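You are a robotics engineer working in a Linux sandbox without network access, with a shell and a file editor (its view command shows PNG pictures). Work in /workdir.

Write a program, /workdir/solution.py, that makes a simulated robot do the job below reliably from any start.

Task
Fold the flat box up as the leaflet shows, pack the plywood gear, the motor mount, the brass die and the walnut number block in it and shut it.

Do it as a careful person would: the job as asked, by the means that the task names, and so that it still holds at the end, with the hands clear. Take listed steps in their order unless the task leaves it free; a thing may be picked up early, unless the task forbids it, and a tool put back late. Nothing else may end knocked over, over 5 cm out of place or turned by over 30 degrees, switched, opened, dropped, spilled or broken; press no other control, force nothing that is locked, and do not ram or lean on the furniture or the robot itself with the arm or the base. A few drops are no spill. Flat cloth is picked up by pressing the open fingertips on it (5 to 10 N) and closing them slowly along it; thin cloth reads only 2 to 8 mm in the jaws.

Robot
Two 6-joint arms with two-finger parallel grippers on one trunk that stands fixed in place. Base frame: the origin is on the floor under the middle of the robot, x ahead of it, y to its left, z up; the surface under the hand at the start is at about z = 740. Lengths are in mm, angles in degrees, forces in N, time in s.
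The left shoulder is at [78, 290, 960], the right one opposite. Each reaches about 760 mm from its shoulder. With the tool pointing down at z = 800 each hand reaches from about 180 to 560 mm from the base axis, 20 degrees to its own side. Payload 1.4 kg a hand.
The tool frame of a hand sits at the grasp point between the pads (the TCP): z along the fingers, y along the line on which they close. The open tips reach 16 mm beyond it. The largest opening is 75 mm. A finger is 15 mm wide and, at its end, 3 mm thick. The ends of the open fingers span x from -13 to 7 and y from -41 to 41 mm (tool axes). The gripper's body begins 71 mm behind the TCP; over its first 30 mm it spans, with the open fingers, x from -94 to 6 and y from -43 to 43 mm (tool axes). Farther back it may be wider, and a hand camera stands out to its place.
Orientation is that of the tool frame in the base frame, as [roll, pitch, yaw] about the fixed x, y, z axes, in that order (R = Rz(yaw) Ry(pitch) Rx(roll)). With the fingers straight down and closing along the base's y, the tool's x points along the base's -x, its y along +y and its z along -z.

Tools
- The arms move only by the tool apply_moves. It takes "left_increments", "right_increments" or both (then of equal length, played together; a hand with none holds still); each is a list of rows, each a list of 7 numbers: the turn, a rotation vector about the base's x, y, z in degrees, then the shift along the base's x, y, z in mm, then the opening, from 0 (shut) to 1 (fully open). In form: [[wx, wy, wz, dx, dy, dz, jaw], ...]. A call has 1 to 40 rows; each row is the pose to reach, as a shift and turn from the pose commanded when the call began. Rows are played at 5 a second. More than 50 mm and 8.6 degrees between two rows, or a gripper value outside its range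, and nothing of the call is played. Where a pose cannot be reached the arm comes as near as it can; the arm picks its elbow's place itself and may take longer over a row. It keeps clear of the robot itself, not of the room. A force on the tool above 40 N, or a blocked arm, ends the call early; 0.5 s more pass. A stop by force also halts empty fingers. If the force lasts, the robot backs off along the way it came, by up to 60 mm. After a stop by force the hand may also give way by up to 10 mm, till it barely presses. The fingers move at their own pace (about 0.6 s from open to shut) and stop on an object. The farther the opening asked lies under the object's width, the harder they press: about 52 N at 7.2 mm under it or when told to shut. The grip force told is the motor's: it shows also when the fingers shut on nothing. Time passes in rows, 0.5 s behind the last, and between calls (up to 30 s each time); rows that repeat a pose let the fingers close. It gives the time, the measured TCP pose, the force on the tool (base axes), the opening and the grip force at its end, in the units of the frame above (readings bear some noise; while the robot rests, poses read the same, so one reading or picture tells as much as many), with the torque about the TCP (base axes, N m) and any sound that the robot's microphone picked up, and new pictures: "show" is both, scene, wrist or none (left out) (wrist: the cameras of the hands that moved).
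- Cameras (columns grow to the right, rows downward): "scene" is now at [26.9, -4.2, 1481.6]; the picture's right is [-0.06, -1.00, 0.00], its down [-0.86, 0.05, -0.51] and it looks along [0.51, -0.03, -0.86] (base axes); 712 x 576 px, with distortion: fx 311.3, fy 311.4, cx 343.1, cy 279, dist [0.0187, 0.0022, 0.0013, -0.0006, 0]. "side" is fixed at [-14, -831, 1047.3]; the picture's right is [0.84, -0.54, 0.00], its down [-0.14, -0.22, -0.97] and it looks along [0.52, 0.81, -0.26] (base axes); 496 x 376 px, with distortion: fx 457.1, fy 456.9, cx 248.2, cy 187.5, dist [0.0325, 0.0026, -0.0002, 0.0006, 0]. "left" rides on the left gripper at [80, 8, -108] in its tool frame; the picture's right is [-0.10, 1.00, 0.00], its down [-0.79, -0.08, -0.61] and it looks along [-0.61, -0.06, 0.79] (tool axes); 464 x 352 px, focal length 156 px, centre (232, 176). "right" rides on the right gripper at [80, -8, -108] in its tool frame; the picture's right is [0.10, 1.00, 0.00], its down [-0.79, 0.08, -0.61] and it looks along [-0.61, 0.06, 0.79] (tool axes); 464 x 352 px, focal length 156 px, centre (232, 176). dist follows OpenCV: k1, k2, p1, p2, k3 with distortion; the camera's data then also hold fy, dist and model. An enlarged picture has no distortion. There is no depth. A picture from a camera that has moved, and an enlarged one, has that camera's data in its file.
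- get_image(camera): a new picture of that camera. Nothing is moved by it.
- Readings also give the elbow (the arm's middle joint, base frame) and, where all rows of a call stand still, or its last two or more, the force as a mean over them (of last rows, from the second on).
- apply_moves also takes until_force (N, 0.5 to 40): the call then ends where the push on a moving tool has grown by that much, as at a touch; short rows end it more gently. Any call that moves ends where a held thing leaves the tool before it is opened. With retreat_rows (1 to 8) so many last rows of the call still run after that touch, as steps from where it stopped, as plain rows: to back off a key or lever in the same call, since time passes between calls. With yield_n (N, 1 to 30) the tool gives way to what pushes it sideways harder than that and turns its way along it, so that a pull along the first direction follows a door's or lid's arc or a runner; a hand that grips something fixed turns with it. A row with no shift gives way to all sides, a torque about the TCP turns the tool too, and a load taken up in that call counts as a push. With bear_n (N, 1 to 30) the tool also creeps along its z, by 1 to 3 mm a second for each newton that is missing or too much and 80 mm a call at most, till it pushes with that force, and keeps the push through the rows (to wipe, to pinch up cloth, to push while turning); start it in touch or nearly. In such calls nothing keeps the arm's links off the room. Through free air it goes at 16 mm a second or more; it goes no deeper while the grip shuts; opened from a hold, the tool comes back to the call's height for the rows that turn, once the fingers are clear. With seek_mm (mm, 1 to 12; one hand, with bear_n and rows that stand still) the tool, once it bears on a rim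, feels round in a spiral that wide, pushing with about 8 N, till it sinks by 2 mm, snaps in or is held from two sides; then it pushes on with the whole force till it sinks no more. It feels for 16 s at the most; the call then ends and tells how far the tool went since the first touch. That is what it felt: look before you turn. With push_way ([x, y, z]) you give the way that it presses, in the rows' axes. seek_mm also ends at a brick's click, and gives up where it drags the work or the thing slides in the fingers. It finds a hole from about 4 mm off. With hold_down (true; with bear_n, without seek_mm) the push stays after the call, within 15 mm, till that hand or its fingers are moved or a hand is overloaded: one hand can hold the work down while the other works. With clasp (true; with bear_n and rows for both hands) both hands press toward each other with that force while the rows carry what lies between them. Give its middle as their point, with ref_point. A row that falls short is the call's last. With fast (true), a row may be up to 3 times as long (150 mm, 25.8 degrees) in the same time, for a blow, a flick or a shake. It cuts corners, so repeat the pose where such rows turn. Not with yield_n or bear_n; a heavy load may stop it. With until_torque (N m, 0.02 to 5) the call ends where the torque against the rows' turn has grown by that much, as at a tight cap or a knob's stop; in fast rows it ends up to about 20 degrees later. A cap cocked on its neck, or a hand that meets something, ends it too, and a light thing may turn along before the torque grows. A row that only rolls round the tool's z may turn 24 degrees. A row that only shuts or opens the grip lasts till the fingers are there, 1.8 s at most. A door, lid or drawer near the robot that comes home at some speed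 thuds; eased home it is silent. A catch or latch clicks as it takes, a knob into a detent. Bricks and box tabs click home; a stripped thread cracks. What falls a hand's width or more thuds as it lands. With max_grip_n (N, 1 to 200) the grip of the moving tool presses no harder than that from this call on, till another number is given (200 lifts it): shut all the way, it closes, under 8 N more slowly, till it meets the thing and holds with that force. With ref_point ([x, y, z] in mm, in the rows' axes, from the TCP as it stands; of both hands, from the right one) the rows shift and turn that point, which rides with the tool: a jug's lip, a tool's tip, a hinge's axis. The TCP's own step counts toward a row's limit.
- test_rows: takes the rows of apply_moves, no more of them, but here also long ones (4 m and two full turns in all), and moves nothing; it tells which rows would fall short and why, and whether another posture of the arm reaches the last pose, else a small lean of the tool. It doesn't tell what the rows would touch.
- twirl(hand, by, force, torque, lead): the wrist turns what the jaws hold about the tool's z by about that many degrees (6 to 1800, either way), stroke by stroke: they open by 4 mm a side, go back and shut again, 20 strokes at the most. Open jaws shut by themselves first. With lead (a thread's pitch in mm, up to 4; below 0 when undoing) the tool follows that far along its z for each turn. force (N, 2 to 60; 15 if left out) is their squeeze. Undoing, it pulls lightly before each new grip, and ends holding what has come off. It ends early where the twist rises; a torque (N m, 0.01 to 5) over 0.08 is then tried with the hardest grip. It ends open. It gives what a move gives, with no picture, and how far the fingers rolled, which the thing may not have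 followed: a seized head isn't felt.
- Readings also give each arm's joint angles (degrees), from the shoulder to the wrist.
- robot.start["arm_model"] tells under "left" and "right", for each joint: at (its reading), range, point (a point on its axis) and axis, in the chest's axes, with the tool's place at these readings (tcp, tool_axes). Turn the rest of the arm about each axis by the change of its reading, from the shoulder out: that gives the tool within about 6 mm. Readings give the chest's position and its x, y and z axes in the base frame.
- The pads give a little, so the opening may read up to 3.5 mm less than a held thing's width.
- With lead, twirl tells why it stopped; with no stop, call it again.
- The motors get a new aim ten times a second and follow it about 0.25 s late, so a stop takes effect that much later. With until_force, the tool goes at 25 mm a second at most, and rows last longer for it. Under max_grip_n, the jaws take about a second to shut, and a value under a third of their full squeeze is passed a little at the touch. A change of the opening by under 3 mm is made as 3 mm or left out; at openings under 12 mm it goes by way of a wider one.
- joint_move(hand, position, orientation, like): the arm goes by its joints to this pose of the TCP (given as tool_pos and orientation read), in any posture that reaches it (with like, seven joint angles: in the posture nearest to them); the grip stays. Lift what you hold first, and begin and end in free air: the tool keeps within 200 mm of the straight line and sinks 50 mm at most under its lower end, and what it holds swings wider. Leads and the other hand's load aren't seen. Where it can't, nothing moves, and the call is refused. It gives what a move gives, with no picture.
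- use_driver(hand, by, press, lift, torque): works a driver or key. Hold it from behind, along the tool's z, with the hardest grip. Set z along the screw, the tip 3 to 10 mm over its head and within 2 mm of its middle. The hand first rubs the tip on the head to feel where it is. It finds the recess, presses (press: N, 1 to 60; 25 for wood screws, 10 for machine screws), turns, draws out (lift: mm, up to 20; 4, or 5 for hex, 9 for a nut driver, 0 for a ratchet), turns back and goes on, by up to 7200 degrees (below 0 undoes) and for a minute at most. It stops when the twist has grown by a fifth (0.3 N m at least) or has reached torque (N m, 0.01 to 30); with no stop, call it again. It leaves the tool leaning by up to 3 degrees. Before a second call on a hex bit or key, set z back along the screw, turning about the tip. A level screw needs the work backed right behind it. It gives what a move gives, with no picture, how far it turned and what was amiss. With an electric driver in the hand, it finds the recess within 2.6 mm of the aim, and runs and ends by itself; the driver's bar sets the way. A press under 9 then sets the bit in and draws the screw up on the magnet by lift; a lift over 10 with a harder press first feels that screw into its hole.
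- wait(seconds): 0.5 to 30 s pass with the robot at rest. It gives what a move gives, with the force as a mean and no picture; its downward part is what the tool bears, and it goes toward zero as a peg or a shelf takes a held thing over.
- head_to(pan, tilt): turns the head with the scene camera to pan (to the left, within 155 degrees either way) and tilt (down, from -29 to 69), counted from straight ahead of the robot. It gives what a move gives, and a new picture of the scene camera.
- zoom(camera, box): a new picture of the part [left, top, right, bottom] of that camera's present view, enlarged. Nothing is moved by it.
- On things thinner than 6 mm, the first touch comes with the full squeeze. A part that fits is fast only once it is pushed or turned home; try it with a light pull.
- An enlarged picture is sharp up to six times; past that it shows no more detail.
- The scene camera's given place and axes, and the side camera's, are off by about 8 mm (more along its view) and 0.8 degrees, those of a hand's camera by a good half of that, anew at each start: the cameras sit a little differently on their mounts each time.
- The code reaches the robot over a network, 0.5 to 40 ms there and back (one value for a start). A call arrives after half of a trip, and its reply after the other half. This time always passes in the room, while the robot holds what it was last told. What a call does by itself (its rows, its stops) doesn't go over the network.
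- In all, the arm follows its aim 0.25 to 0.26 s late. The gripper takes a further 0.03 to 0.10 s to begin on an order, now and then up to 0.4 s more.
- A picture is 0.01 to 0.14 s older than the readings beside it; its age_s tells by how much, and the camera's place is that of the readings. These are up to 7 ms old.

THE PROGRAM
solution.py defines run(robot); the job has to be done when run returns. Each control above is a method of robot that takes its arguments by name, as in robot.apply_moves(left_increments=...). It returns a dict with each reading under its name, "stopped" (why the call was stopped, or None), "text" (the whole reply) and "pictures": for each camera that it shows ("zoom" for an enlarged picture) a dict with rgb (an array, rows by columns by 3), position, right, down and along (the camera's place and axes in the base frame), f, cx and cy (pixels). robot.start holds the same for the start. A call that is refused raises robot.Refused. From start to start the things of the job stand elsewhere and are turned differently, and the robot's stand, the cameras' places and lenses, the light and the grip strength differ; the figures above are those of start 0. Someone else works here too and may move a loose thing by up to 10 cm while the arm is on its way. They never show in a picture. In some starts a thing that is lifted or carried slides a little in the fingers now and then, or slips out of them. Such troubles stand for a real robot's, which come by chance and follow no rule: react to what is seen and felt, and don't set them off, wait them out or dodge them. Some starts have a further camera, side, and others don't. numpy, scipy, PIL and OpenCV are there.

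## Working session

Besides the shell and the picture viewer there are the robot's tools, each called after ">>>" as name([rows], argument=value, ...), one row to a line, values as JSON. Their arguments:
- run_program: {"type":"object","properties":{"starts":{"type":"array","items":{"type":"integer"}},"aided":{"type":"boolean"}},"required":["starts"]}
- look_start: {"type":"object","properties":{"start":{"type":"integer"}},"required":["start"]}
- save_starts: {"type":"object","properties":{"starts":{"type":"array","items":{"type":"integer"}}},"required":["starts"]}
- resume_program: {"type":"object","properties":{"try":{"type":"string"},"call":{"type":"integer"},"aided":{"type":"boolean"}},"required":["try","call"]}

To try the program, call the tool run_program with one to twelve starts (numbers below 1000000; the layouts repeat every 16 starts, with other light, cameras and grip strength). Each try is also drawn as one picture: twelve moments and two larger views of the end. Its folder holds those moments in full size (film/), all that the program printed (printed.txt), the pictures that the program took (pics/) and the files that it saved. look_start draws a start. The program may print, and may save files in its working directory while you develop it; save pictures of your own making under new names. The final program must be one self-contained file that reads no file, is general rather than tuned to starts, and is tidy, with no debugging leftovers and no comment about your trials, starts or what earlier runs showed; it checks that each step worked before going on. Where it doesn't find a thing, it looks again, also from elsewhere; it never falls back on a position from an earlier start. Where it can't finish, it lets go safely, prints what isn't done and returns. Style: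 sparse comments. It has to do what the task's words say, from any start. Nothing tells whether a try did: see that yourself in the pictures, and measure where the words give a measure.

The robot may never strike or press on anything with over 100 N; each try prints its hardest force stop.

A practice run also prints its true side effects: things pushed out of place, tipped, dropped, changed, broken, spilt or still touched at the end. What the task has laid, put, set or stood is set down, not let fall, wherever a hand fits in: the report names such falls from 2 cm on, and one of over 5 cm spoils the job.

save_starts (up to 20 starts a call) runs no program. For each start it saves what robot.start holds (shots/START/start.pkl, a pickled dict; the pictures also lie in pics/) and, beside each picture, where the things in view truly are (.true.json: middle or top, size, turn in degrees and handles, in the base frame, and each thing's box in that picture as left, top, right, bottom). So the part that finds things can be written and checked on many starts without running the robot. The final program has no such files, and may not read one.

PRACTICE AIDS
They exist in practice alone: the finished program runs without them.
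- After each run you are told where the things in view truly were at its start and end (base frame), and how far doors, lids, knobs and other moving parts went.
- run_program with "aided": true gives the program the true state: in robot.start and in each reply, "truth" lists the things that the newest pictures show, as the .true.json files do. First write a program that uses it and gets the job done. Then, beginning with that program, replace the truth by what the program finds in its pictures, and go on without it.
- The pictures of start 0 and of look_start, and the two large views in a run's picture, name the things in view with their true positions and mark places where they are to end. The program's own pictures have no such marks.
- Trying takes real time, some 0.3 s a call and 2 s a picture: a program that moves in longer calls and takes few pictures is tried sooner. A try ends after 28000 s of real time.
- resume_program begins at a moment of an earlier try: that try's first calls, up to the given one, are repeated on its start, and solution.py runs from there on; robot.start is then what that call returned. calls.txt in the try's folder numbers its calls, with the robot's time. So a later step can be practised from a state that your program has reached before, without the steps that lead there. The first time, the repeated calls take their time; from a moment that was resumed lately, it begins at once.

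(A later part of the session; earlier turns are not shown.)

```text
truly, at the start (base frame, mm): flat box middle [392.0, -136.0, 741.0], turned 124.0 degrees; plywood gear middle [508.0, 93.0, 749.0], turned 35.0 degrees; flat box inside top [390.0, -137.0, 743.0], turned 124.0 degrees; motor mount middle [684.0, 187.0, 748.0], turned 57.0 degrees; brass die middle [739.0, 56.0, 748.0], turned -24.0 degrees; walnut number block middle [600.0, 122.0, 749.0], turned 131.0 degrees; flat box right side middle [329.0, -43.0, 741.0], turned to 0.0 degrees (shut 90.0, open 0.0); flat box right back ear middle [241.0, -102.0, 741.0], turned to 0.0 degrees (shut 90.0, open 0.0); flat box back wall middle [302.0, -195.0, 741.0], turned to -0.0 degrees (shut 90.0, open 0.0); carriage middle [559.0, 198.0, 754.0], turned -124.0 degrees; flat box right front ear middle [419.0, 17.0, 741.0], turned to -0.0 degrees (shut 90.0, open 0.0); flat box front wall middle [481.0, -76.0, 741.0], turned to -0.0 degrees (shut 90.0, open 0.0); flat box right lid wing middle [158.0, -169.0, 741.0], turned to 0.0 degrees (shut 90.0, open 0.0); flat box lid middle [218.0, -252.0, 741.0], turned to 0.0 degrees (shut 90.0, open 0.0); flat box left side middle [454.0, -229.0, 741.0], turned to 0.0 degrees (shut 90.0, open 0.0); flat box left back ear middle [365.0, -288.0, 741.0], turned to 0.0 degrees (shut 90.0, open 0.0)
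truly, at the end (base frame, mm): flat box middle [379.0, -37.0, 741.0], turned 164.0 degrees; plywood gear middle [403.0, -85.0, 752.0], turned -106.0 degrees; flat box inside top [378.0, -39.0, 743.0], turned 164.0 degrees; motor mount middle [413.0, -34.0, 751.0], turned -18.0 degrees; brass die middle [359.0, -9.0, 751.0], turned -22.0 degrees; walnut number block middle [332.0, -67.0, 752.0], turned -107.0 degrees; box leaflet middle [546.0, -365.0, 873.0], turned -144.0 degrees; flat box left back ear middle [412.0, -129.0, 767.0], turned to 89.4 degrees (shut 90.0, open 0.0); flat box back wall middle [355.0, -117.0, 767.0], turned to 87.4 degrees (shut 90.0, open 0.0); flat box right back ear middle [302.0, -96.0, 766.0], turned to 90.0 degrees (shut 90.0, open 0.0); carriage middle [559.0, 198.0, 754.0], turned -124.0 degrees; flat box lid middle [377.0, -44.0, 794.0], turned to 91.3 degrees (shut 90.0, open 0.0); flat box left lid wing middle [455.0, -63.0, 775.0], turned to 93.6 degrees (shut 90.0, open 0.0); flat box left side middle [462.0, -62.0, 767.0], turned to 89.5 degrees (shut 90.0, open 0.0); flat box wall top middle [401.0, 38.0, 793.0], turned to 80.6 degrees (shut 90.0, open 0.0); flat box right front ear middle [346.0, 54.0, 766.0], turned to 89.6 degrees (shut 90.0, open 0.0)
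truly, parts that move: flat box right side turns from 90 (shut) to 0 (open) degrees: 0 at the start, 0 to 141.8 on the way, 91.4 at the end; flat box right back ear turns from 90 (shut) to 0 (open) degrees: 0 at the start, -11.9 to 157.3 on the way, 90 at the end; flat box back wall turns from 90 (shut) to 0 (open) degrees: -0 at the start, -0.2 to 90.5 on the way, 87.4 at the end; flat box right front ear turns from 90 (shut) to 0 (open) degrees: -0 at the start, -11.7 to 148.4 on the way, 89.6 at the end; flat box front wall turns from 90 (shut) to 0 (open) degrees: -0 at the start, -0.8 to 91.4 on the way, 89.5 at the end; flat box right lid wing turns from 90 (shut) to 0 (open) degrees: 0 at the start, 0 to 151 on the way, 89.7 at the end; flat box lid turns from 90 (shut) to 0 (open) degrees: 0 at the start, -1.7 to 92 on the way, 91.3 at the end; flat box left side turns from 90 (shut) to 0 (open) degrees: 0 at the start, 0 to 141.1 on the way, 89.5 at the end
finished

start 70: the program ran to its end; ended at 1496 s after 759 calls; force stops 0; side effects: none; picture: runs/079_start70/film.png
truly, at the start (base frame, mm): flat box middle [342.0, -128.0, 741.0], turned 126.0 degrees; plywood gear middle [436.0, 114.0, 749.0], turned -122.0 degrees; flat box inside top [340.0, -129.0, 743.0], turned 126.0 degrees; motor mount middle [688.0, 167.0, 748.0], turned 15.0 degrees; brass die middle [526.0, 166.0, 748.0], turned 120.0 degrees; walnut number block middle [611.0, 50.0, 749.0], turned 145.0 degrees; flat box right side middle [276.0, -37.0, 741.0], turned to 0.0 degrees (shut 90.0, open 0.0); flat box front wall middle [429.0, -66.0, 741.0], turned to -0.0 degrees (shut 90.0, open 0.0); flat box back wall middle [254.0, -191.0, 741.0],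 turned to -0.0 degrees (shut 90.0, open 0.0); flat box right front ear middle [364.0, 25.0, 741.0], turned to -0.0 degrees (shut 90.0, open 0.0); flat box right back ear middle [190.0, -99.0, 741.0], turned to 0.0 degrees (shut 90.0, open 0.0); flat box wall top middle [452.0, -49.0, 741.0], turned to -0.0 degrees (shut 90.0, open 0.0); flat box left side middle [407.0, -219.0, 741.0], turned to 0.0 degrees (shut 90.0, open 0.0); flat box inner wall middle [475.0, -32.0, 741.0], turned to -0.0 degrees (shut 90.0, open 0.0); flat box left front ear middle [494.0, -157.0, 741.0], turned to -0.0 degrees (shut 90.0, open 0.0); flat box left back ear middle [320.0, -281.0, 741.0], turned to 0.0 degrees (shut 90.0, open 0.0)
truly, at the end (base frame, mm): flat box middle [373.0, -7.0, 741.0], turned 167.0 degrees; plywood gear middle [345.0, 27.0, 752.0], turned 70.0 degrees; flat box inside top [372.0, -9.0, 743.0], turned 167.0 degrees; motor mount middle [327.0, -35.0, 751.0], turned -104.0 degrees; brass die middle [396.0, -50.0, 751.0], turned 111.0 degrees; walnut number block middle [412.0, 3.0, 752.0], turned 77.0 degrees; box leaflet middle [551.0, -376.0, 873.0], turned -138.0 degrees; flat box left back ear middle [412.0, -97.0, 767.0], turned to 89.4 degrees (shut 90.0, open 0.0); flat box back wall middle [354.0, -88.0, 767.0], turned to 87.4 degrees (shut 90.0, open 0.0); flat box wall top middle [390.0, 69.0, 793.0], turned to 80.8 degrees (shut 90.0, open 0.0); flat box right front ear middle [334.0, 82.0, 767.0], turned to 89.6 degrees (shut 90.0, open 0.0); flat box right back ear middle [298.0, -71.0, 767.0], turned to 89.4 degrees (shut 90.0, open 0.0); carriage middle [594.0, 233.0, 754.0], turned -124.0 degrees; flat box front wall middle [391.0, 73.0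, 767.0], turned to 89.5 degrees (shut 90.0, open 0.0); flat box lid flap middle [388.0, 61.0, 775.0], turned to 88.4 degrees (shut 90.0, open 0.0); flat box inner wall middle [389.0, 66.0, 768.0], turned to 98.3 degrees (shut 90.0, open 0.0)
truly, parts that move: flat box right side turns from 90 (shut) to 0 (open) degrees: 0 at the start, 0 to 140.9 on the way, 89.5 at the end; flat box front wall turns from 90 (shut) to 0 (open) degrees: -0 at the start, -1.2 to 91.2 on the way, 89.5 at the end; flat box back wall turns from 90 (shut) to 0 (open) degrees: -0 at the start, -0.6 to 90.5 on the way, 87.4 at the end; flat box right front ear turns from 90 (shut) to 0 (open) degrees: -0 at the start, -9.8 to 149 on the way, 89.6 at the end; flat box right back ear turns from 90 (shut) to 0 (open) degrees: 0 at the start, -10 to 153.4 on the way, 89.4 at the end; flat box wall top turns from 90 (shut) to 0 (open) degrees: -0 at the start, -0.3 to 81.6 on the way, 80.8 at the end; flat box left side turns from 90 (shut) to 0 (open) degrees: 0 at the start, 0 to 141 on the way, 89.5 at the end; flat box inner wall turns from 90 (shut) to 0 (open) degrees: -0 at the start, -0.5 to 121.7 on the way, 98.3 at the end
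finished

start 71: the program ran to its end; ended at 1626 s after 776 calls; force stops 2, the hardest at 40 N; side effects: none; picture: runs/079_start71/film.png
truly, at the start (base frame, mm): flat box middle [292.0, -309.0, 741.0], turned 115.0 degrees; plywood gear middle [701.0, -64.0, 749.0], turned 42.0 degrees; flat box inside top [290.0, -310.0, 743.0], turned 115.0 degrees; motor mount middle [635.0, -3.0, 748.0], turned 148.0 degrees; brass die middle [562.0, -194.0, 748.0], turned 100.0 degrees; walnut number block middle [604.0, -102.0, 749.0], turned -57.0 degrees; flat box right side middle [245.0, -207.0, 741.0], turned to 0.0 degrees (shut 90.0, open 0.0); flat box front wall middle [389.0, -264.0, 741.0], turned to -0.0 degrees (shut 90.0, open 0.0); flat box right front ear middle [342.0, -163.0, 741.0], turned to -0.0 degrees (shut 90.0, open 0.0); flat box wall top middle [415.0, -252.0, 741.0], turned to -0.0 degrees (shut 90.0, open 0.0); flat box inner wall middle [441.0, -241.0, 741.0], turned to -0.0 degrees (shut 90.0, open 0.0); flat box back wall middle [194.0, -354.0, 741.0], turned to -0.0 degrees (shut 90.0, open 0.0); flat box right back ear middle [148.0, -252.0, 741.0], turned to 0.0 degrees (shut 90.0, open 0.0); flat box left side middle [338.0, -411.0, 741.0], turned to 0.0 degrees (shut 90.0, open 0.0); flat box left front ear middle [436.0, -366.0, 741.0], turned to -0.0 degrees (shut 90.0, open 0.0); carriage middle [523.0, 92.0, 754.0], turned -124.0 degrees
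truly, at the end (base frame, mm): flat box middle [400.0, -77.0, 741.0], turned 179.0 degrees; plywood gear middle [443.0, -115.0, 752.0], turned 29.0 degrees; flat box inside top [400.0, -79.0, 743.0], turned 179.0 degrees; motor mount middle [432.0, -49.0, 751.0], turned -90.0 degrees; brass die middle [366.0, -114.0, 751.0], turned 0.0 degrees; walnut number block middle [366.0, -55.0, 752.0], turned 178.0 degrees; flat box back wall middle [399.0, -160.0, 767.0], turned to 87.4 degrees (shut 90.0, open 0.0); flat box right back ear middle [341.0, -155.0, 767.0], turned to 89.5 degrees (shut 90.0, open 0.0); flat box left back ear middle [457.0, -156.0, 767.0], turned to 89.4 degrees (shut 90.0, open 0.0); box leaflet middle [593.0, -465.0, 873.0], turned -144.0 degrees; flat box lid middle [400.0, -84.0, 796.0], turned to 90.3 degrees (shut 90.0, open 0.0); flat box right lid wing middle [319.0, -79.0, 776.0], turned to 93.5 degrees (shut 90.0, open 0.0); flat box right side middle [314.0, -76.0, 767.0], turned to 90.1 degrees (shut 90.0, open 0.0); flat box left lid wing middle [483.0, -81.0, 776.0], turned to 88.1 degrees (shut 90.0, open 0.0); flat box left side middle [487.0, -78.0, 767.0], turned to 89.5 degrees (shut 90.0, open 0.0); flat box wall top middle [401.0, 1.0, 793.0], turned to 80.7 degrees (shut 90.0, open 0.0)
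truly, parts that move: flat box right side turns from 90 (shut) to 0 (open) degrees: 0 at the start, 0 to 134.7 on the way, 90.1 at the end; flat box front wall turns from 90 (shut) to 0 (open) degrees: -0 at the start, -0.9 to 96.1 on the way, 89.5 at the end; flat box right front ear turns from 90 (shut) to 0 (open) degrees: -0 at the start, -0.9 to 149.6 on the way, 89.6 at the end; flat box wall top turns from 90 (shut) to 0 (open) degrees: -0 at the start, -0.1 to 81.4 on the way, 80.7 at the end; flat box inner wall turns from 90 (shut) to 0 (open) degrees: -0 at the start, -1.7 to 121.6 on the way, 98.4 at the end; flat box back wall turns from 90 (shut) to 0 (open) degrees: -0 at the start, -0.4 to 90.5 on the way, 87.4 at the end; flat box right back ear turns from 90 (shut) to 0 (open) degrees: 0 at the start, -0.9 to 158.2 on the way, 89.5 at the end; flat box left side turns from 90 (shut) to 0 (open) degrees: 0 at the start, 0 to 135.5 on the way, 89.5 at the end
finished

start 72: the program ran to its end; ended at 1351 s after 617 calls; force stops 1, the hardest at 40 N; side effects: none; picture: runs/079_start72/film.png
truly, at the start (base frame, mm): flat box middle [261.0, 62.0, 741.0], turned -172.0 degrees; plywood gear middle [343.0, 376.0, 749.0], turned -27.0 degrees; flat box inside top [262.0, 61.0, 743.0], turned -172.0 degrees; motor mount middle [551.0, 526.0, 748.0], turned 84.0 degrees; brass die middle [356.0, 568.0, 748.0], turned -124.0 degrees; walnut number block middle [534.0, 392.0, 749.0], turned -13.0 degrees; flat box back wall middle [276.0, -44.0, 741.0], turned to -0.0 degrees (shut 90.0, open 0.0); flat box right back ear middle [165.0, -59.0, 741.0], turned to 0.0 degrees (shut 90.0, open 0.0); flat box left back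 ear middle [387.0, -28.0, 741.0], turned to 0.0 degrees (shut 90.0, open 0.0); flat box right side middle [150.0, 47.0, 741.0], turned to -0.0 degrees (shut 90.0, open 0.0); flat box left side middle [372.0, 77.0, 741.0], turned to 0.0 degrees (shut 90.0, open 0.0); flat box lid middle [290.0, -145.0, 741.0], turned to 0.0 degrees (shut 90.0, open 0.0); flat box front wall middle [247.0, 169.0, 741.0], turned to -0.0 degrees (shut 90.0, open 0.0); flat box right lid wing middle [189.0, -162.0, 741.0], turned to 0.0 degrees (shut 90.0, open 0.0); flat box left lid wing middle [391.0, -135.0, 741.0], turned to 0.0 degrees (shut 90.0, open 0.0); flat box wall top middle [243.0, 197.0, 741.0], turned to -0.0 degrees (shut 90.0, open 0.0)
truly, at the end (base frame, mm): flat box middle [361.0, -63.0, 741.0], turned 177.0 degrees; plywood gear middle [321.0, -44.0, 752.0], turned -131.0 degrees; flat box inside top [361.0, -65.0, 743.0], turned 177.0 degrees; motor mount middle [322.0, -102.0, 751.0], turned -93.0 degrees; brass die middle [396.0, -46.0, 751.0], turned 44.0 degrees; walnut number block middle [396.0, -109.0, 752.0], turned -4.0 degrees; guide rod middle [445.0, -530.0, 809.0], turned -90.0 degrees; flat box back wall middle [356.0, -146.0, 767.0], turned to 87.4 degrees (shut 90.0, open 0.0); flat box left back ear middle [414.0, -145.0, 767.0], turned to 89.4 degrees (shut 90.0, open 0.0); flat box right back ear middle [298.0, -138.0, 767.0], turned to 89.4 degrees (shut 90.0, open 0.0); carriage middle [255.0, 485.0, 754.0], turned -79.0 degrees; lead screw middle [445.0, -585.0, 816.0], turned -90.0 degrees; flat box lid middle [360.0, -71.0, 794.0], turned to 91.1 degrees (shut 90.0, open 0.0); flat box left lid wing middle [442.0, -72.0, 775.0], turned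 to 91.7 degrees (shut 90.0, open 0.0); flat box left side middle [447.0, -69.0, 767.0], turned to 89.5 degrees (shut 90.0, open 0.0); flat box right lid wing middle [280.0, -62.0, 775.0], turned to 93.6 degrees (shut 90.0, open 0.0)
truly, parts that move: flat box back wall turns from 90 (shut) to 0 (open) degrees: -0 at the start, -0.5 to 90.5 on the way, 87.4 at the end; flat box right back ear turns from 90 (shut) to 0 (open) degrees: 0 at the start, -1.6 to 153.9 on the way, 89.4 at the end; flat box left back ear turns from 90 (shut) to 0 (open) degrees: 0 at the start, -7.2 to 152.1 on the way, 89.4 at the end; flat box right side turns from 90 (shut) to 0 (open) degrees: -0 at the start, -0 to 135.1 on the way, 89.5 at the end; flat box left side turns from 90 (shut) to 0 (open) degrees: 0 at the start, 0 to 138.1 on the way, 89.5 at the end; flat box lid turns from 90 (shut) to 0 (open) degrees: 0 at the start, -0.7 to 92 on the way, 91.1 at the end; flat box front wall turns from 90 (shut) to 0 (open) degrees: -0 at the start, -0.2 to 93.4 on the way, 89.6 at the end; flat box right lid wing turns from 90 (shut) to 0 (open) degrees: 0 at the start, 0 to 157.6 on the way, 93.6 at the end
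finished

start 73: the program ran to its end; ended at 1514 s after 700 calls; force stops 0; side effects: none; picture: runs/079_start73/film.png
truly, at the start (base frame, mm): flat box middle [325.0, -293.0, 741.0], turned 150.0 degrees; plywood gear middle [581.0, -71.0, 749.0], turned -157.0 degrees; flat box inside top [324.0, -294.0, 743.0], turned 150.0 degrees; motor mount middle [381.0, 7.0, 748.0], turned 97.0 degrees; brass die middle [502.0, -111.0, 748.0], turned -49.0 degrees; walnut number block middle [472.0, -35.0, 749.0], turned 153.0 degrees; flat box right side middle [227.0, -237.0, 741.0], turned to 0.0 degrees (shut 90.0, open 0.0); flat box front wall middle [378.0, -199.0, 741.0], turned to -0.0 degrees (shut 90.0, open 0.0); flat box back wall middle [272.0, -386.0, 741.0], turned to -0.0 degrees (shut 90.0, open 0.0); flat box right front ear middle [280.0, -144.0, 741.0], turned to -0.0 degrees (shut 90.0, open 0.0); flat box right back ear middle [175.0, -330.0, 741.0], turned to 0.0 degrees (shut 90.0, open 0.0); flat box wall top middle [392.0, -174.0, 741.0], turned to -0.0 degrees (shut 90.0, open 0.0); flat box left side middle [422.0, -348.0, 741.0], turned to 0.0 degrees (shut 90.0, open 0.0); flat box inner wall middle [406.0, -150.0, 741.0], turned to -0.0 degrees (shut 90.0, open 0.0); flat box left front ear middle [475.0, -254.0, 741.0], turned to -0.0 degrees (shut 90.0, open 0.0); flat box left back ear middle [370.0, -441.0, 741.0], turned to 0.0 degrees (shut 90.0, open 0.0)
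truly, at the end (base frame, mm): flat box middle [396.0, -81.0, 741.0], turned 172.0 degrees; plywood gear middle [436.0, -60.0, 752.0], turned -120.0 degrees; flat box inside top [396.0, -83.0, 743.0], turned 172.0 degrees; motor mount middle [351.0, -112.0, 751.0], turned 81.0 degrees; brass die middle [423.0, -123.0, 751.0], turned 108.0 degrees; walnut number block middle [363.0, -55.0, 752.0], turned 172.0 degrees; flat box back wall middle [385.0, -163.0, 767.0], turned to 87.4 degrees (shut 90.0, open 0.0); box leaflet middle [529.0, -495.0, 873.0], turned -122.0 degrees; flat box left back ear middle [443.0, -167.0, 767.0], turned to 89.5 degrees (shut 90.0, open 0.0); flat box right back ear middle [328.0, -151.0, 767.0], turned to 89.5 degrees (shut 90.0, open 0.0); flat box lid middle [395.0, -89.0, 794.0], turned to 91.2 degrees (shut 90.0, open 0.0); flat box left lid wing middle [477.0, -96.0, 775.0], turned to 89.6 degrees (shut 90.0, open 0.0); flat box right lid wing middle [315.0, -73.0, 775.0], turned to 91.8 degrees (shut 90.0, open 0.0); flat box left side middle [482.0, -93.0, 767.0], turned to 89.5 degrees (shut 90.0, open 0.0); flat box right side middle [311.0, -69.0, 767.0], turned to 90.4 degrees (shut 90.0, open 0.0); flat box wall top middle [407.0, -4.0, 793.0], turned to 78.3 degrees (shut 90.0, open 0.0)
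truly, parts that move: flat box right side turns from 90 (shut) to 0 (open) degrees: 0 at the start, 0 to 135.6 on the way, 90.4 at the end; flat box front wall turns from 90 (shut) to 0 (open) degrees: -0 at the start, -1 to 97.3 on the way, 89.6 at the end; flat box back wall turns from 90 (shut) to 0 (open) degrees: -0 at the start, -0.3 to 90.5 on the way, 87.4 at the end; flat box right front ear turns from 90 (shut) to 0 (open) degrees: -0 at the start, -2.3 to 147.7 on the way, 89.6 at the end; flat box right back ear turns from 90 (shut) to 0 (open) degrees: 0 at the start, -2.3 to 148.8 on the way, 89.5 at the end; flat box wall top turns from 90 (shut) to 0 (open) degrees: -0 at the start, -0.4 to 79.9 on the way, 78.3 at the end; flat box left side turns from 90 (shut) to 0 (open) degrees: 0 at the start, 0 to 141.7 on the way, 89.5 at the end; flat box inner wall turns from 90 (shut) to 0 (open) degrees: -0 at the start, -1.2 to 120.6 on the way, 100.7 at the end
finished

start 74: the program ran to its end; ended at 347 s after 188 calls; force stops 0; side effects: none; picture: runs/079_start74/film.png
truly, at the start (base frame, mm): flat box middle [323.0, -173.0, 741.0], turned 138.0 degrees; plywood gear middle [554.0, 11.0, 749.0], turned 29.0 degrees; flat box inside top [322.0, -174.0, 743.0], turned 138.0 degrees; motor mount middle [667.0, -63.0, 748.0], turned 62.0 degrees; brass die middle [580.0, -116.0, 748.0], turned 37.0 degrees; walnut number block middle [675.0, 75.0, 749.0], turned 173.0 degrees; flat box back wall middle [251.0, -253.0, 741.0], turned to -0.0 degrees (shut 90.0, open 0.0); flat box right side middle [239.0, -98.0, 741.0], turned to 0.0 degrees (shut 90.0, open 0.0); flat box right back ear middle [168.0, -178.0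, 741.0], turned to 0.0 degrees (shut 90.0, open 0.0); flat box left side middle [406.0, -248.0, 741.0], turned to 0.0 degrees (shut 90.0, open 0.0); flat box front wall middle [395.0, -93.0, 741.0], turned to -0.0 degrees (shut 90.0, open 0.0); flat box left back ear middle [335.0, -327.0, 741.0], turned to 0.0 degrees (shut 90.0, open 0.0); flat box lid middle [183.0, -329.0, 741.0], turned to 0.0 degrees (shut 90.0, open 0.0); flat box right front ear middle [311.0, -18.0, 741.0], turned to -0.0 degrees (shut 90.0, open 0.0); flat box wall top middle [414.0, -71.0, 741.0], turned to -0.0 degrees (shut 90.0, open 0.0); flat box right lid wing middle [105.0, -263.0, 741.0], turned to 0.0 degrees (shut 90.0, open 0.0)
truly, at the end (base frame, mm): flat box middle [301.0, -167.0, 741.0], turned 140.0 degrees; plywood gear middle [554.0, 11.0, 749.0], turned 29.0 degrees; flat box inside top [300.0, -168.0, 743.0], turned 140.0 degrees; motor mount middle [667.0, -63.0, 748.0], turned 62.0 degrees; brass die middle [580.0, -116.0, 748.0], turned 37.0 degrees; walnut number block middle [675.0, 75.0, 749.0], turned 173.0 degrees; box leaflet middle [476.0, -488.0, 873.0], turned -139.0 degrees; flat box left back ear middle [317.0, -321.0, 744.0], turned to 0.2 degrees (shut 90.0, open 0.0); flat box left side middle [386.0, -240.0, 744.0], turned to 4.9 degrees (shut 90.0, open 0.0); flat box left lid wing middle [241.0, -395.0, 742.0], turned to 0.1 degrees (shut 90.0, open 0.0); flat box back wall middle [231.0, -249.0, 742.0], turned to 0.0 degrees (shut 90.0, open 0.0); flat box left front ear middle [456.0, -157.0, 744.0], turned to 0.1 degrees (shut 90.0, open 0.0); carriage middle [523.0, 163.0, 754.0], turned -124.0 degrees; flat box lid middle [165.0, -327.0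, 742.0], turned to -0.0 degrees (shut 90.0, open 0.0); flat box front wall middle [370.0, -85.0, 742.0], turned to 0.2 degrees (shut 90.0, open 0.0); flat box right back ear middle [151.0, -180.0, 757.0], turned to -0.0 degrees (shut 90.0, open 0.0)
truly, parts that move: flat box back wall turns from 90 (shut) to 0 (open) degrees: -0 at the start, -0 to 0.2 on the way, 0 at the end; flat box right side turns from 90 (shut) to 0 (open) degrees: 0 at the start, 0 to 79.4 on the way, 38.9 at the end; flat box right back ear turns from 90 (shut) to 0 (open) degrees: 0 at the start, 0 to 0 on the way, -0 at the end; flat box left side turns from 90 (shut) to 0 (open) degrees: 0 at the start, 0 to 5.5 on the way, 4.9 at the end; flat box front wall turns from 90 (shut) to 0 (open) degrees: -0 at the start, -0 to 0.5 on the way, 0.2 at the end; flat box left back ear turns from 90 (shut) to 0 (open) degrees: 0 at the start, 0 to 0.2 on the way, 0.2 at the end; flat box lid turns from 90 (shut) to 0 (open) degrees: 0 at the start, -0.1 to 0 on the way, -0 at the end; flat box right front ear turns from 90 (shut) to 0 (open) degrees: -0 at the start, -0.1 to -0 on the way, -0.1 at the end
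trouble the side does not come right

start 75: the program ran to its end; ended at 1483 s after 748 calls; force stops 2, the hardest at 40 N; side effects: none; picture: runs/079_start75/film.png
truly, at the start (base frame, mm): flat box middle [455.0, -164.0, 741.0], turned 149.0 degrees; plywood gear middle [494.0, 286.0, 749.0], turned -112.0 degrees; flat box inside top [454.0, -166.0, 743.0], turned 149.0 degrees; motor mount middle [550.0, 135.0, 748.0], turned -143.0 degrees; brass die middle [316.0, 102.0, 748.0], turned 78.0 degrees; walnut number block middle [585.0, 236.0, 749.0], turned -119.0 degrees; flat box right side middle [359.0, -106.0, 741.0], turned to 0.0 degrees (shut 90.0, open 0.0); flat box right back ear middle [304.0, -197.0, 741.0], turned to 0.0 degrees (shut 90.0, open 0.0); carriage middle [355.0, 285.0, 754.0], turned -79.0 degrees; flat box right front ear middle [415.0, -14.0, 741.0], turned to -0.0 degrees (shut 90.0, open 0.0); flat box back wall middle [399.0, -256.0, 741.0], turned to -0.0 degrees (shut 90.0, open 0.0); flat box right lid wing middle [257.0, -292.0, 741.0], turned to 0.0 degrees (shut 90.0, open 0.0); flat box front wall middle [511.0, -73.0, 741.0], turned to -0.0 degrees (shut 90.0, open 0.0); flat box lid middle [346.0, -343.0, 741.0], turned to 0.0 degrees (shut 90.0, open 0.0); flat box wall top middle [526.0, -48.0, 741.0], turned to -0.0 degrees (shut 90.0, open 0.0); flat box inner wall middle [541.0, -24.0, 741.0], turned to -0.0 degrees (shut 90.0, open 0.0)
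truly, at the end (base frame, mm): flat box middle [369.0, -73.0, 741.0], turned 177.0 degrees; plywood gear middle [321.0, -115.0, 752.0], turned -166.0 degrees; flat box inside top [369.0, -74.0, 743.0], turned 177.0 degrees; motor mount middle [404.0, -52.0, 751.0], turned -93.0 degrees; brass die middle [339.0, -45.0, 751.0], turned 167.0 degrees; walnut number block middle [398.0, -116.0, 752.0], turned 176.0 degrees; carriage middle [355.0, 285.0, 754.0], turned -79.0 degrees; flat box back wall middle [364.0, -155.0, 767.0], turned to 87.5 degrees (shut 90.0, open 0.0); flat box left back ear middle [422.0, -154.0, 767.0], turned to 89.4 degrees (shut 90.0, open 0.0); flat box right back ear middle [306.0, -148.0, 767.0], turned to 89.4 degrees (shut 90.0, open 0.0); flat box lid middle [368.0, -80.0, 794.0], turned to 91.6 degrees (shut 90.0, open 0.0); flat box left lid wing middle [450.0, -81.0, 774.0], turned to 92.2 degrees (shut 90.0, open 0.0); flat box right lid wing middle [288.0, -72.0, 774.0], turned to 93.2 degrees (shut 90.0, open 0.0); flat box left side middle [455.0, -77.0, 767.0], turned to 89.5 degrees (shut 90.0, open 0.0); flat box right side middle [282.0, -68.0, 767.0], turned to 89.5 degrees (shut 90.0, open 0.0); flat box wall top middle [373.0, 6.0, 793.0], turned to 79.1 degrees (shut 90.0, open 0.0)
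truly, parts that move: flat box right side turns from 90 (shut) to 0 (open) degrees: 0 at the start, 0 to 136.3 on the way, 89.5 at the end; flat box right back ear turns from 90 (shut) to 0 (open) degrees: 0 at the start, -3.5 to 155.1 on the way, 89.4 at the end; flat box right front ear turns from 90 (shut) to 0 (open) degrees: -0 at the start, -3.5 to 148.3 on the way, 89.6 at the end; flat box back wall turns from 90 (shut) to 0 (open) degrees: -0 at the start, -1.1 to 90.5 on the way, 87.5 at the end; flat box right lid wing turns from 90 (shut) to 0 (open) degrees: 0 at the start, 0 to 157.8 on the way, 93.2 at the end; flat box front wall turns from 90 (shut) to 0 (open) degrees: -0 at the start, -0.2 to 91.4 on the way, 89.6 at the end; flat box lid turns from 90 (shut) to 0 (open) degrees: 0 at the start, -5 to 92 on the way, 91.6 at the end; flat box wall top turns from 90 (shut) to 0 (open) degrees: -0 at the start, -0 to 79.8 on the way, 79.1 at the end
finished

start 76: the program ran to its end; ended at 1415 s after 626 calls; force stops 0; side effects: none; picture: runs/079_start76/film.png
truly, at the start (base frame, mm): flat box middle [261.0, -146.0, 741.0], turned 138.0 degrees; plywood gear middle [512.0, -20.0, 749.0], turned 159.0 degrees; flat box inside top [260.0, -147.0, 743.0], turned 138.0 degrees; motor mount middle [647.0, 228.0, 748.0], turned -50.0 degrees; brass die middle [655.0, 27.0, 748.0], turned 125.0 degrees; walnut number block middle [381.0, 106.0, 749.0], turned 80.0 degrees; flat box left side middle [345.0, -220.0, 741.0], turned to 0.0 degrees (shut 90.0, open 0.0); flat box left front ear middle [416.0, -139.0, 741.0], turned to -0.0 degrees (shut 90.0, open 0.0); flat box left back ear middle [274.0, -300.0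, 741.0], turned to 0.0 degrees (shut 90.0, open 0.0); flat box front wall middle [332.0, -65.0, 741.0], turned to -0.0 degrees (shut 90.0, open 0.0); flat box back wall middle [190.0, -226.0, 741.0], turned to -0.0 degrees (shut 90.0, open 0.0); flat box wall top middle [352.0, -44.0, 741.0], turned to -0.0 degrees (shut 90.0, open 0.0); flat box inner wall middle [370.0, -22.0, 741.0], turned to -0.0 degrees (shut 90.0, open 0.0); flat box right front ear middle [249.0, 9.0, 741.0], turned to -0.0 degrees (shut 90.0, open 0.0); flat box right side middle [177.0, -71.0, 741.0], turned to 0.0 degrees (shut 90.0, open 0.0); flat box left lid wing middle [196.0, -372.0, 741.0], turned to 0.0 degrees (shut 90.0, open 0.0)
truly, at the end (base frame, mm): flat box middle [399.0, -28.0, 741.0], turned 165.0 degrees; plywood gear middle [419.0, -77.0, 752.0], turned 79.0 degrees; flat box inside top [399.0, -29.0, 743.0], turned 165.0 degrees; motor mount middle [356.0, -48.0, 751.0], turned 164.0 degrees; brass die middle [372.0, 6.0, 751.0], turned -104.0 degrees; walnut number block middle [440.0, -12.0, 752.0], turned 75.0 degrees; box leaflet middle [446.0, -496.0, 873.0], turned -132.0 degrees; flat box left back ear middle [435.0, -118.0, 767.0], turned to 89.4 degrees (shut 90.0, open 0.0); flat box back wall middle [378.0, -108.0, 767.0], turned to 87.5 degrees (shut 90.0, open 0.0); carriage middle [523.0, 163.0, 754.0], turned -124.0 degrees; flat box right back ear middle [323.0, -89.0, 767.0], turned to 89.4 degrees (shut 90.0, open 0.0); flat box wall top middle [419.0, 48.0, 793.0], turned to 77.6 degrees (shut 90.0, open 0.0); flat box right front ear middle [363.0, 63.0, 767.0], turned to 89.6 degrees (shut 90.0, open 0.0); flat box lid middle [397.0, -34.0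, 792.0], turned to 92.7 degrees (shut 90.0, open 0.0); flat box front wall middle [420.0, 52.0, 767.0], turned to 89.6 degrees (shut 90.0, open 0.0); flat box left lid wing middle [477.0, -52.0, 773.0], turned to 91.6 degrees (shut 90.0, open 0.0)
truly, parts that move: flat box left side turns from 90 (shut) to 0 (open) degrees: 0 at the start, 0 to 142.1 on the way, 89.7 at the end; flat box left front ear turns from 90 (shut) to 0 (open) degrees: -0 at the start, -12.4 to 144.5 on the way, 89.6 at the end; flat box left back ear turns from 90 (shut) to 0 (open) degrees: 0 at the start, -12.6 to 148.8 on the way, 89.4 at the end; flat box front wall turns from 90 (shut) to 0 (open) degrees: -0 at the start, -0.3 to 92.9 on the way, 89.6 at the end; flat box back wall turns from 90 (shut) to 0 (open) degrees: -0 at the start, -0.6 to 90.5 on the way, 87.5 at the end; flat box wall top turns from 90 (shut) to 0 (open) degrees: -0 at the start, -0.1 to 79.6 on the way, 77.6 at the end; flat box inner wall turns from 90 (shut) to 0 (open) degrees: -0 at the start, -0.3 to 121.6 on the way, 101.4 at the end; flat box right front ear turns from 90 (shut) to 0 (open) degrees: -0 at the start, -3.8 to 147.5 on the way, 89.6 at the end
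finished

start 77: the program ran to its end; ended at 1300 s after 612 calls; force stops 0; side effects: none; picture: runs/079_start77/film.png
truly, at the start (base frame, mm): flat box middle [333.0, -137.0, 741.0], turned 116.0 degrees; plywood gear middle [600.0, -73.0, 749.0], turned 159.0 degrees; flat box inside top [331.0, -138.0, 743.0], turned 116.0 degrees; motor mount middle [658.0, 96.0, 748.0], turned -154.0 degrees; brass die middle [707.0, -123.0, 748.0], turned -127.0 degrees; walnut number block middle [432.0, 135.0, 749.0], turned 156.0 degrees; flat box left side middle [382.0, -238.0, 741.0], turned to 0.0 degrees (shut 90.0, open 0.0); flat box left back ear middle [286.0, -284.0, 741.0], turned to 0.0 degrees (shut 90.0, open 0.0); flat box back wall middle [237.0, -184.0, 741.0], turned to -0.0 degrees (shut 90.0, open 0.0); flat box left front ear middle [479.0, -190.0, 741.0], turned to -0.0 degrees (shut 90.0, open 0.0); flat box front wall middle [429.0, -90.0, 741.0], turned to -0.0 degrees (shut 90.0, open 0.0); flat box wall top middle [455.0, -77.0, 741.0], turned to -0.0 degrees (shut 90.0, open 0.0); flat box right side middle [284.0, -36.0, 741.0], turned to 0.0 degrees (shut 90.0, open 0.0); box leaflet middle [504.0, -398.0, 873.0], turned -141.0 degrees; flat box right back ear middle [188.0, -83.0, 741.0], turned to 0.0 degrees (shut 90.0, open 0.0); flat box left lid wing middle [187.0, -322.0, 741.0], turned to 0.0 degrees (shut 90.0, open 0.0)
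truly, at the end (base frame, mm): flat box middle [395.0, -5.0, 741.0], turned 165.0 degrees; plywood gear middle [414.0, -49.0, 752.0], turned -122.0 degrees; flat box inside top [394.0, -6.0, 743.0], turned 165.0 degrees; motor mount middle [425.0, 7.0, 751.0], turned 162.0 degrees; brass die middle [350.0, -41.0, 751.0], turned 85.0 degrees; walnut number block middle [362.0, 16.0, 752.0], turned 75.0 degrees; box leaflet middle [504.0, -398.0, 873.0], turned -141.0 degrees; flat box wall top middle [416.0, 71.0, 793.0], turned to 79.0 degrees (shut 90.0, open 0.0); flat box right front ear middle [360.0, 86.0, 767.0], turned to 89.6 degrees (shut 90.0, open 0.0); flat box left back ear middle [430.0, -96.0, 767.0], turned to 89.4 degrees (shut 90.0, open 0.0); flat box back wall middle [373.0, -84.0, 767.0], turned to 87.6 degrees (shut 90.0, open 0.0); flat box front wall middle [417.0, 74.0, 767.0], turned to 89.6 degrees (shut 90.0, open 0.0); carriage middle [594.0, 233.0, 754.0], turned -124.0 degrees; flat box inner wall middle [415.0, 67.0, 769.0], turned to 100.1 degrees (shut 90.0, open 0.0); flat box lid flap middle [414.0, 63.0, 768.0], turned to 86.3 degrees (shut 90.0, open 0.0); flat box right back ear middle [318.0, -65.0, 767.0], turned to 89.5 degrees (shut 90.0, open 0.0)
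truly, parts that move: flat box left side turns from 90 (shut) to 0 (open) degrees: 0 at the start, 0 to 141 on the way, 89.7 at the end; flat box left back ear turns from 90 (shut) to 0 (open) degrees: 0 at the start, -10.2 to 148.9 on the way, 89.4 at the end; flat box back wall turns from 90 (shut) to 0 (open) degrees: -0 at the start, -1.3 to 90.5 on the way, 87.6 at the end; flat box left front ear turns from 90 (shut) to 0 (open) degrees: -0 at the start, -10 to 148.1 on the way, 89.6 at the end; flat box front wall turns from 90 (shut) to 0 (open) degrees: -0 at the start, -0.3 to 91.8 on the way, 89.6 at the end; flat box wall top turns from 90 (shut) to 0 (open) degrees: -0 at the start, -0.1 to 80.6 on the way, 79 at the end; flat box right side turns from 90 (shut) to 0 (open) degrees: 0 at the start, 0 to 140.6 on the way, 88.7 at the end; flat box right back ear turns from 90 (shut) to 0 (open) degrees: 0 at the start, -9.4 to 154.4 on the way, 89.5 at the end
finished
```

```bash
cd /workdir/dev; export OMP_NUM_THREADS=1 OPENBLAS_NUM_THREADS=1; python3 lg.py 079_start74 | cut -c1-260
```

```text
 locT
46 t99 surveyed 306 -171 48 e-17 2 -0.2 | leaflet 399 -409 gear 537 10 mount 649 -65 die 563 -116 block 657 72 8018 506 162
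47 t99 s46 prise side+ R 9 9 m53 g0 s+ 4/0!
56 t123 s55 prise side+ R 9 9 m61 g1 s+ 10/9
66 t139 s65 prise side+ R 9 9 m71 g1 s+ 28/26
76 t158 s75 prise side+ R 2 2 m82 g0 s+ 41/40
85 t174 s84 prise side- R 15 15 m91 g0
94 t189 s93 prise side- R 15 15 m99 g0 s- 3/0
102 t202 s101 prise side- R 15 15 m107 g0
110 t215 s109 prise side- R 14 14 m115 g0
118 t228 s117 prise side- R 15 15 m123 g0 s- 5/3
126 t241 s125 prise side- R 19 19 m131 g0
134 t254 s133 prise side- R 18 18 m139 g0
142 t267 s141 prise side- R 21 21 m147 g0
150 t280 s149 prise side- R 19 19 m155 g0
158 t294 s157 prise side- R 24 24 m163 g0
166 t307 s165 prise side- R 22 22 m171 g0 s- 7/5
174 t322 s173 prise side- R 23 23 m179 g0 STAGE MISHAP Trouble the side does not come R ['fold_up', 'take', 'take']
TROUBLE the side does not come R [ persist call fold_up take take ]
end 346.9 { back : 0 s+ : 39 be+ : 0 s- : 5 front : 0 be- : 0 lid : 0 fe+ : 0 top : 0 w+ : 0 flap : 0 w- : 0 fe- : 0 inner : 0} 
```

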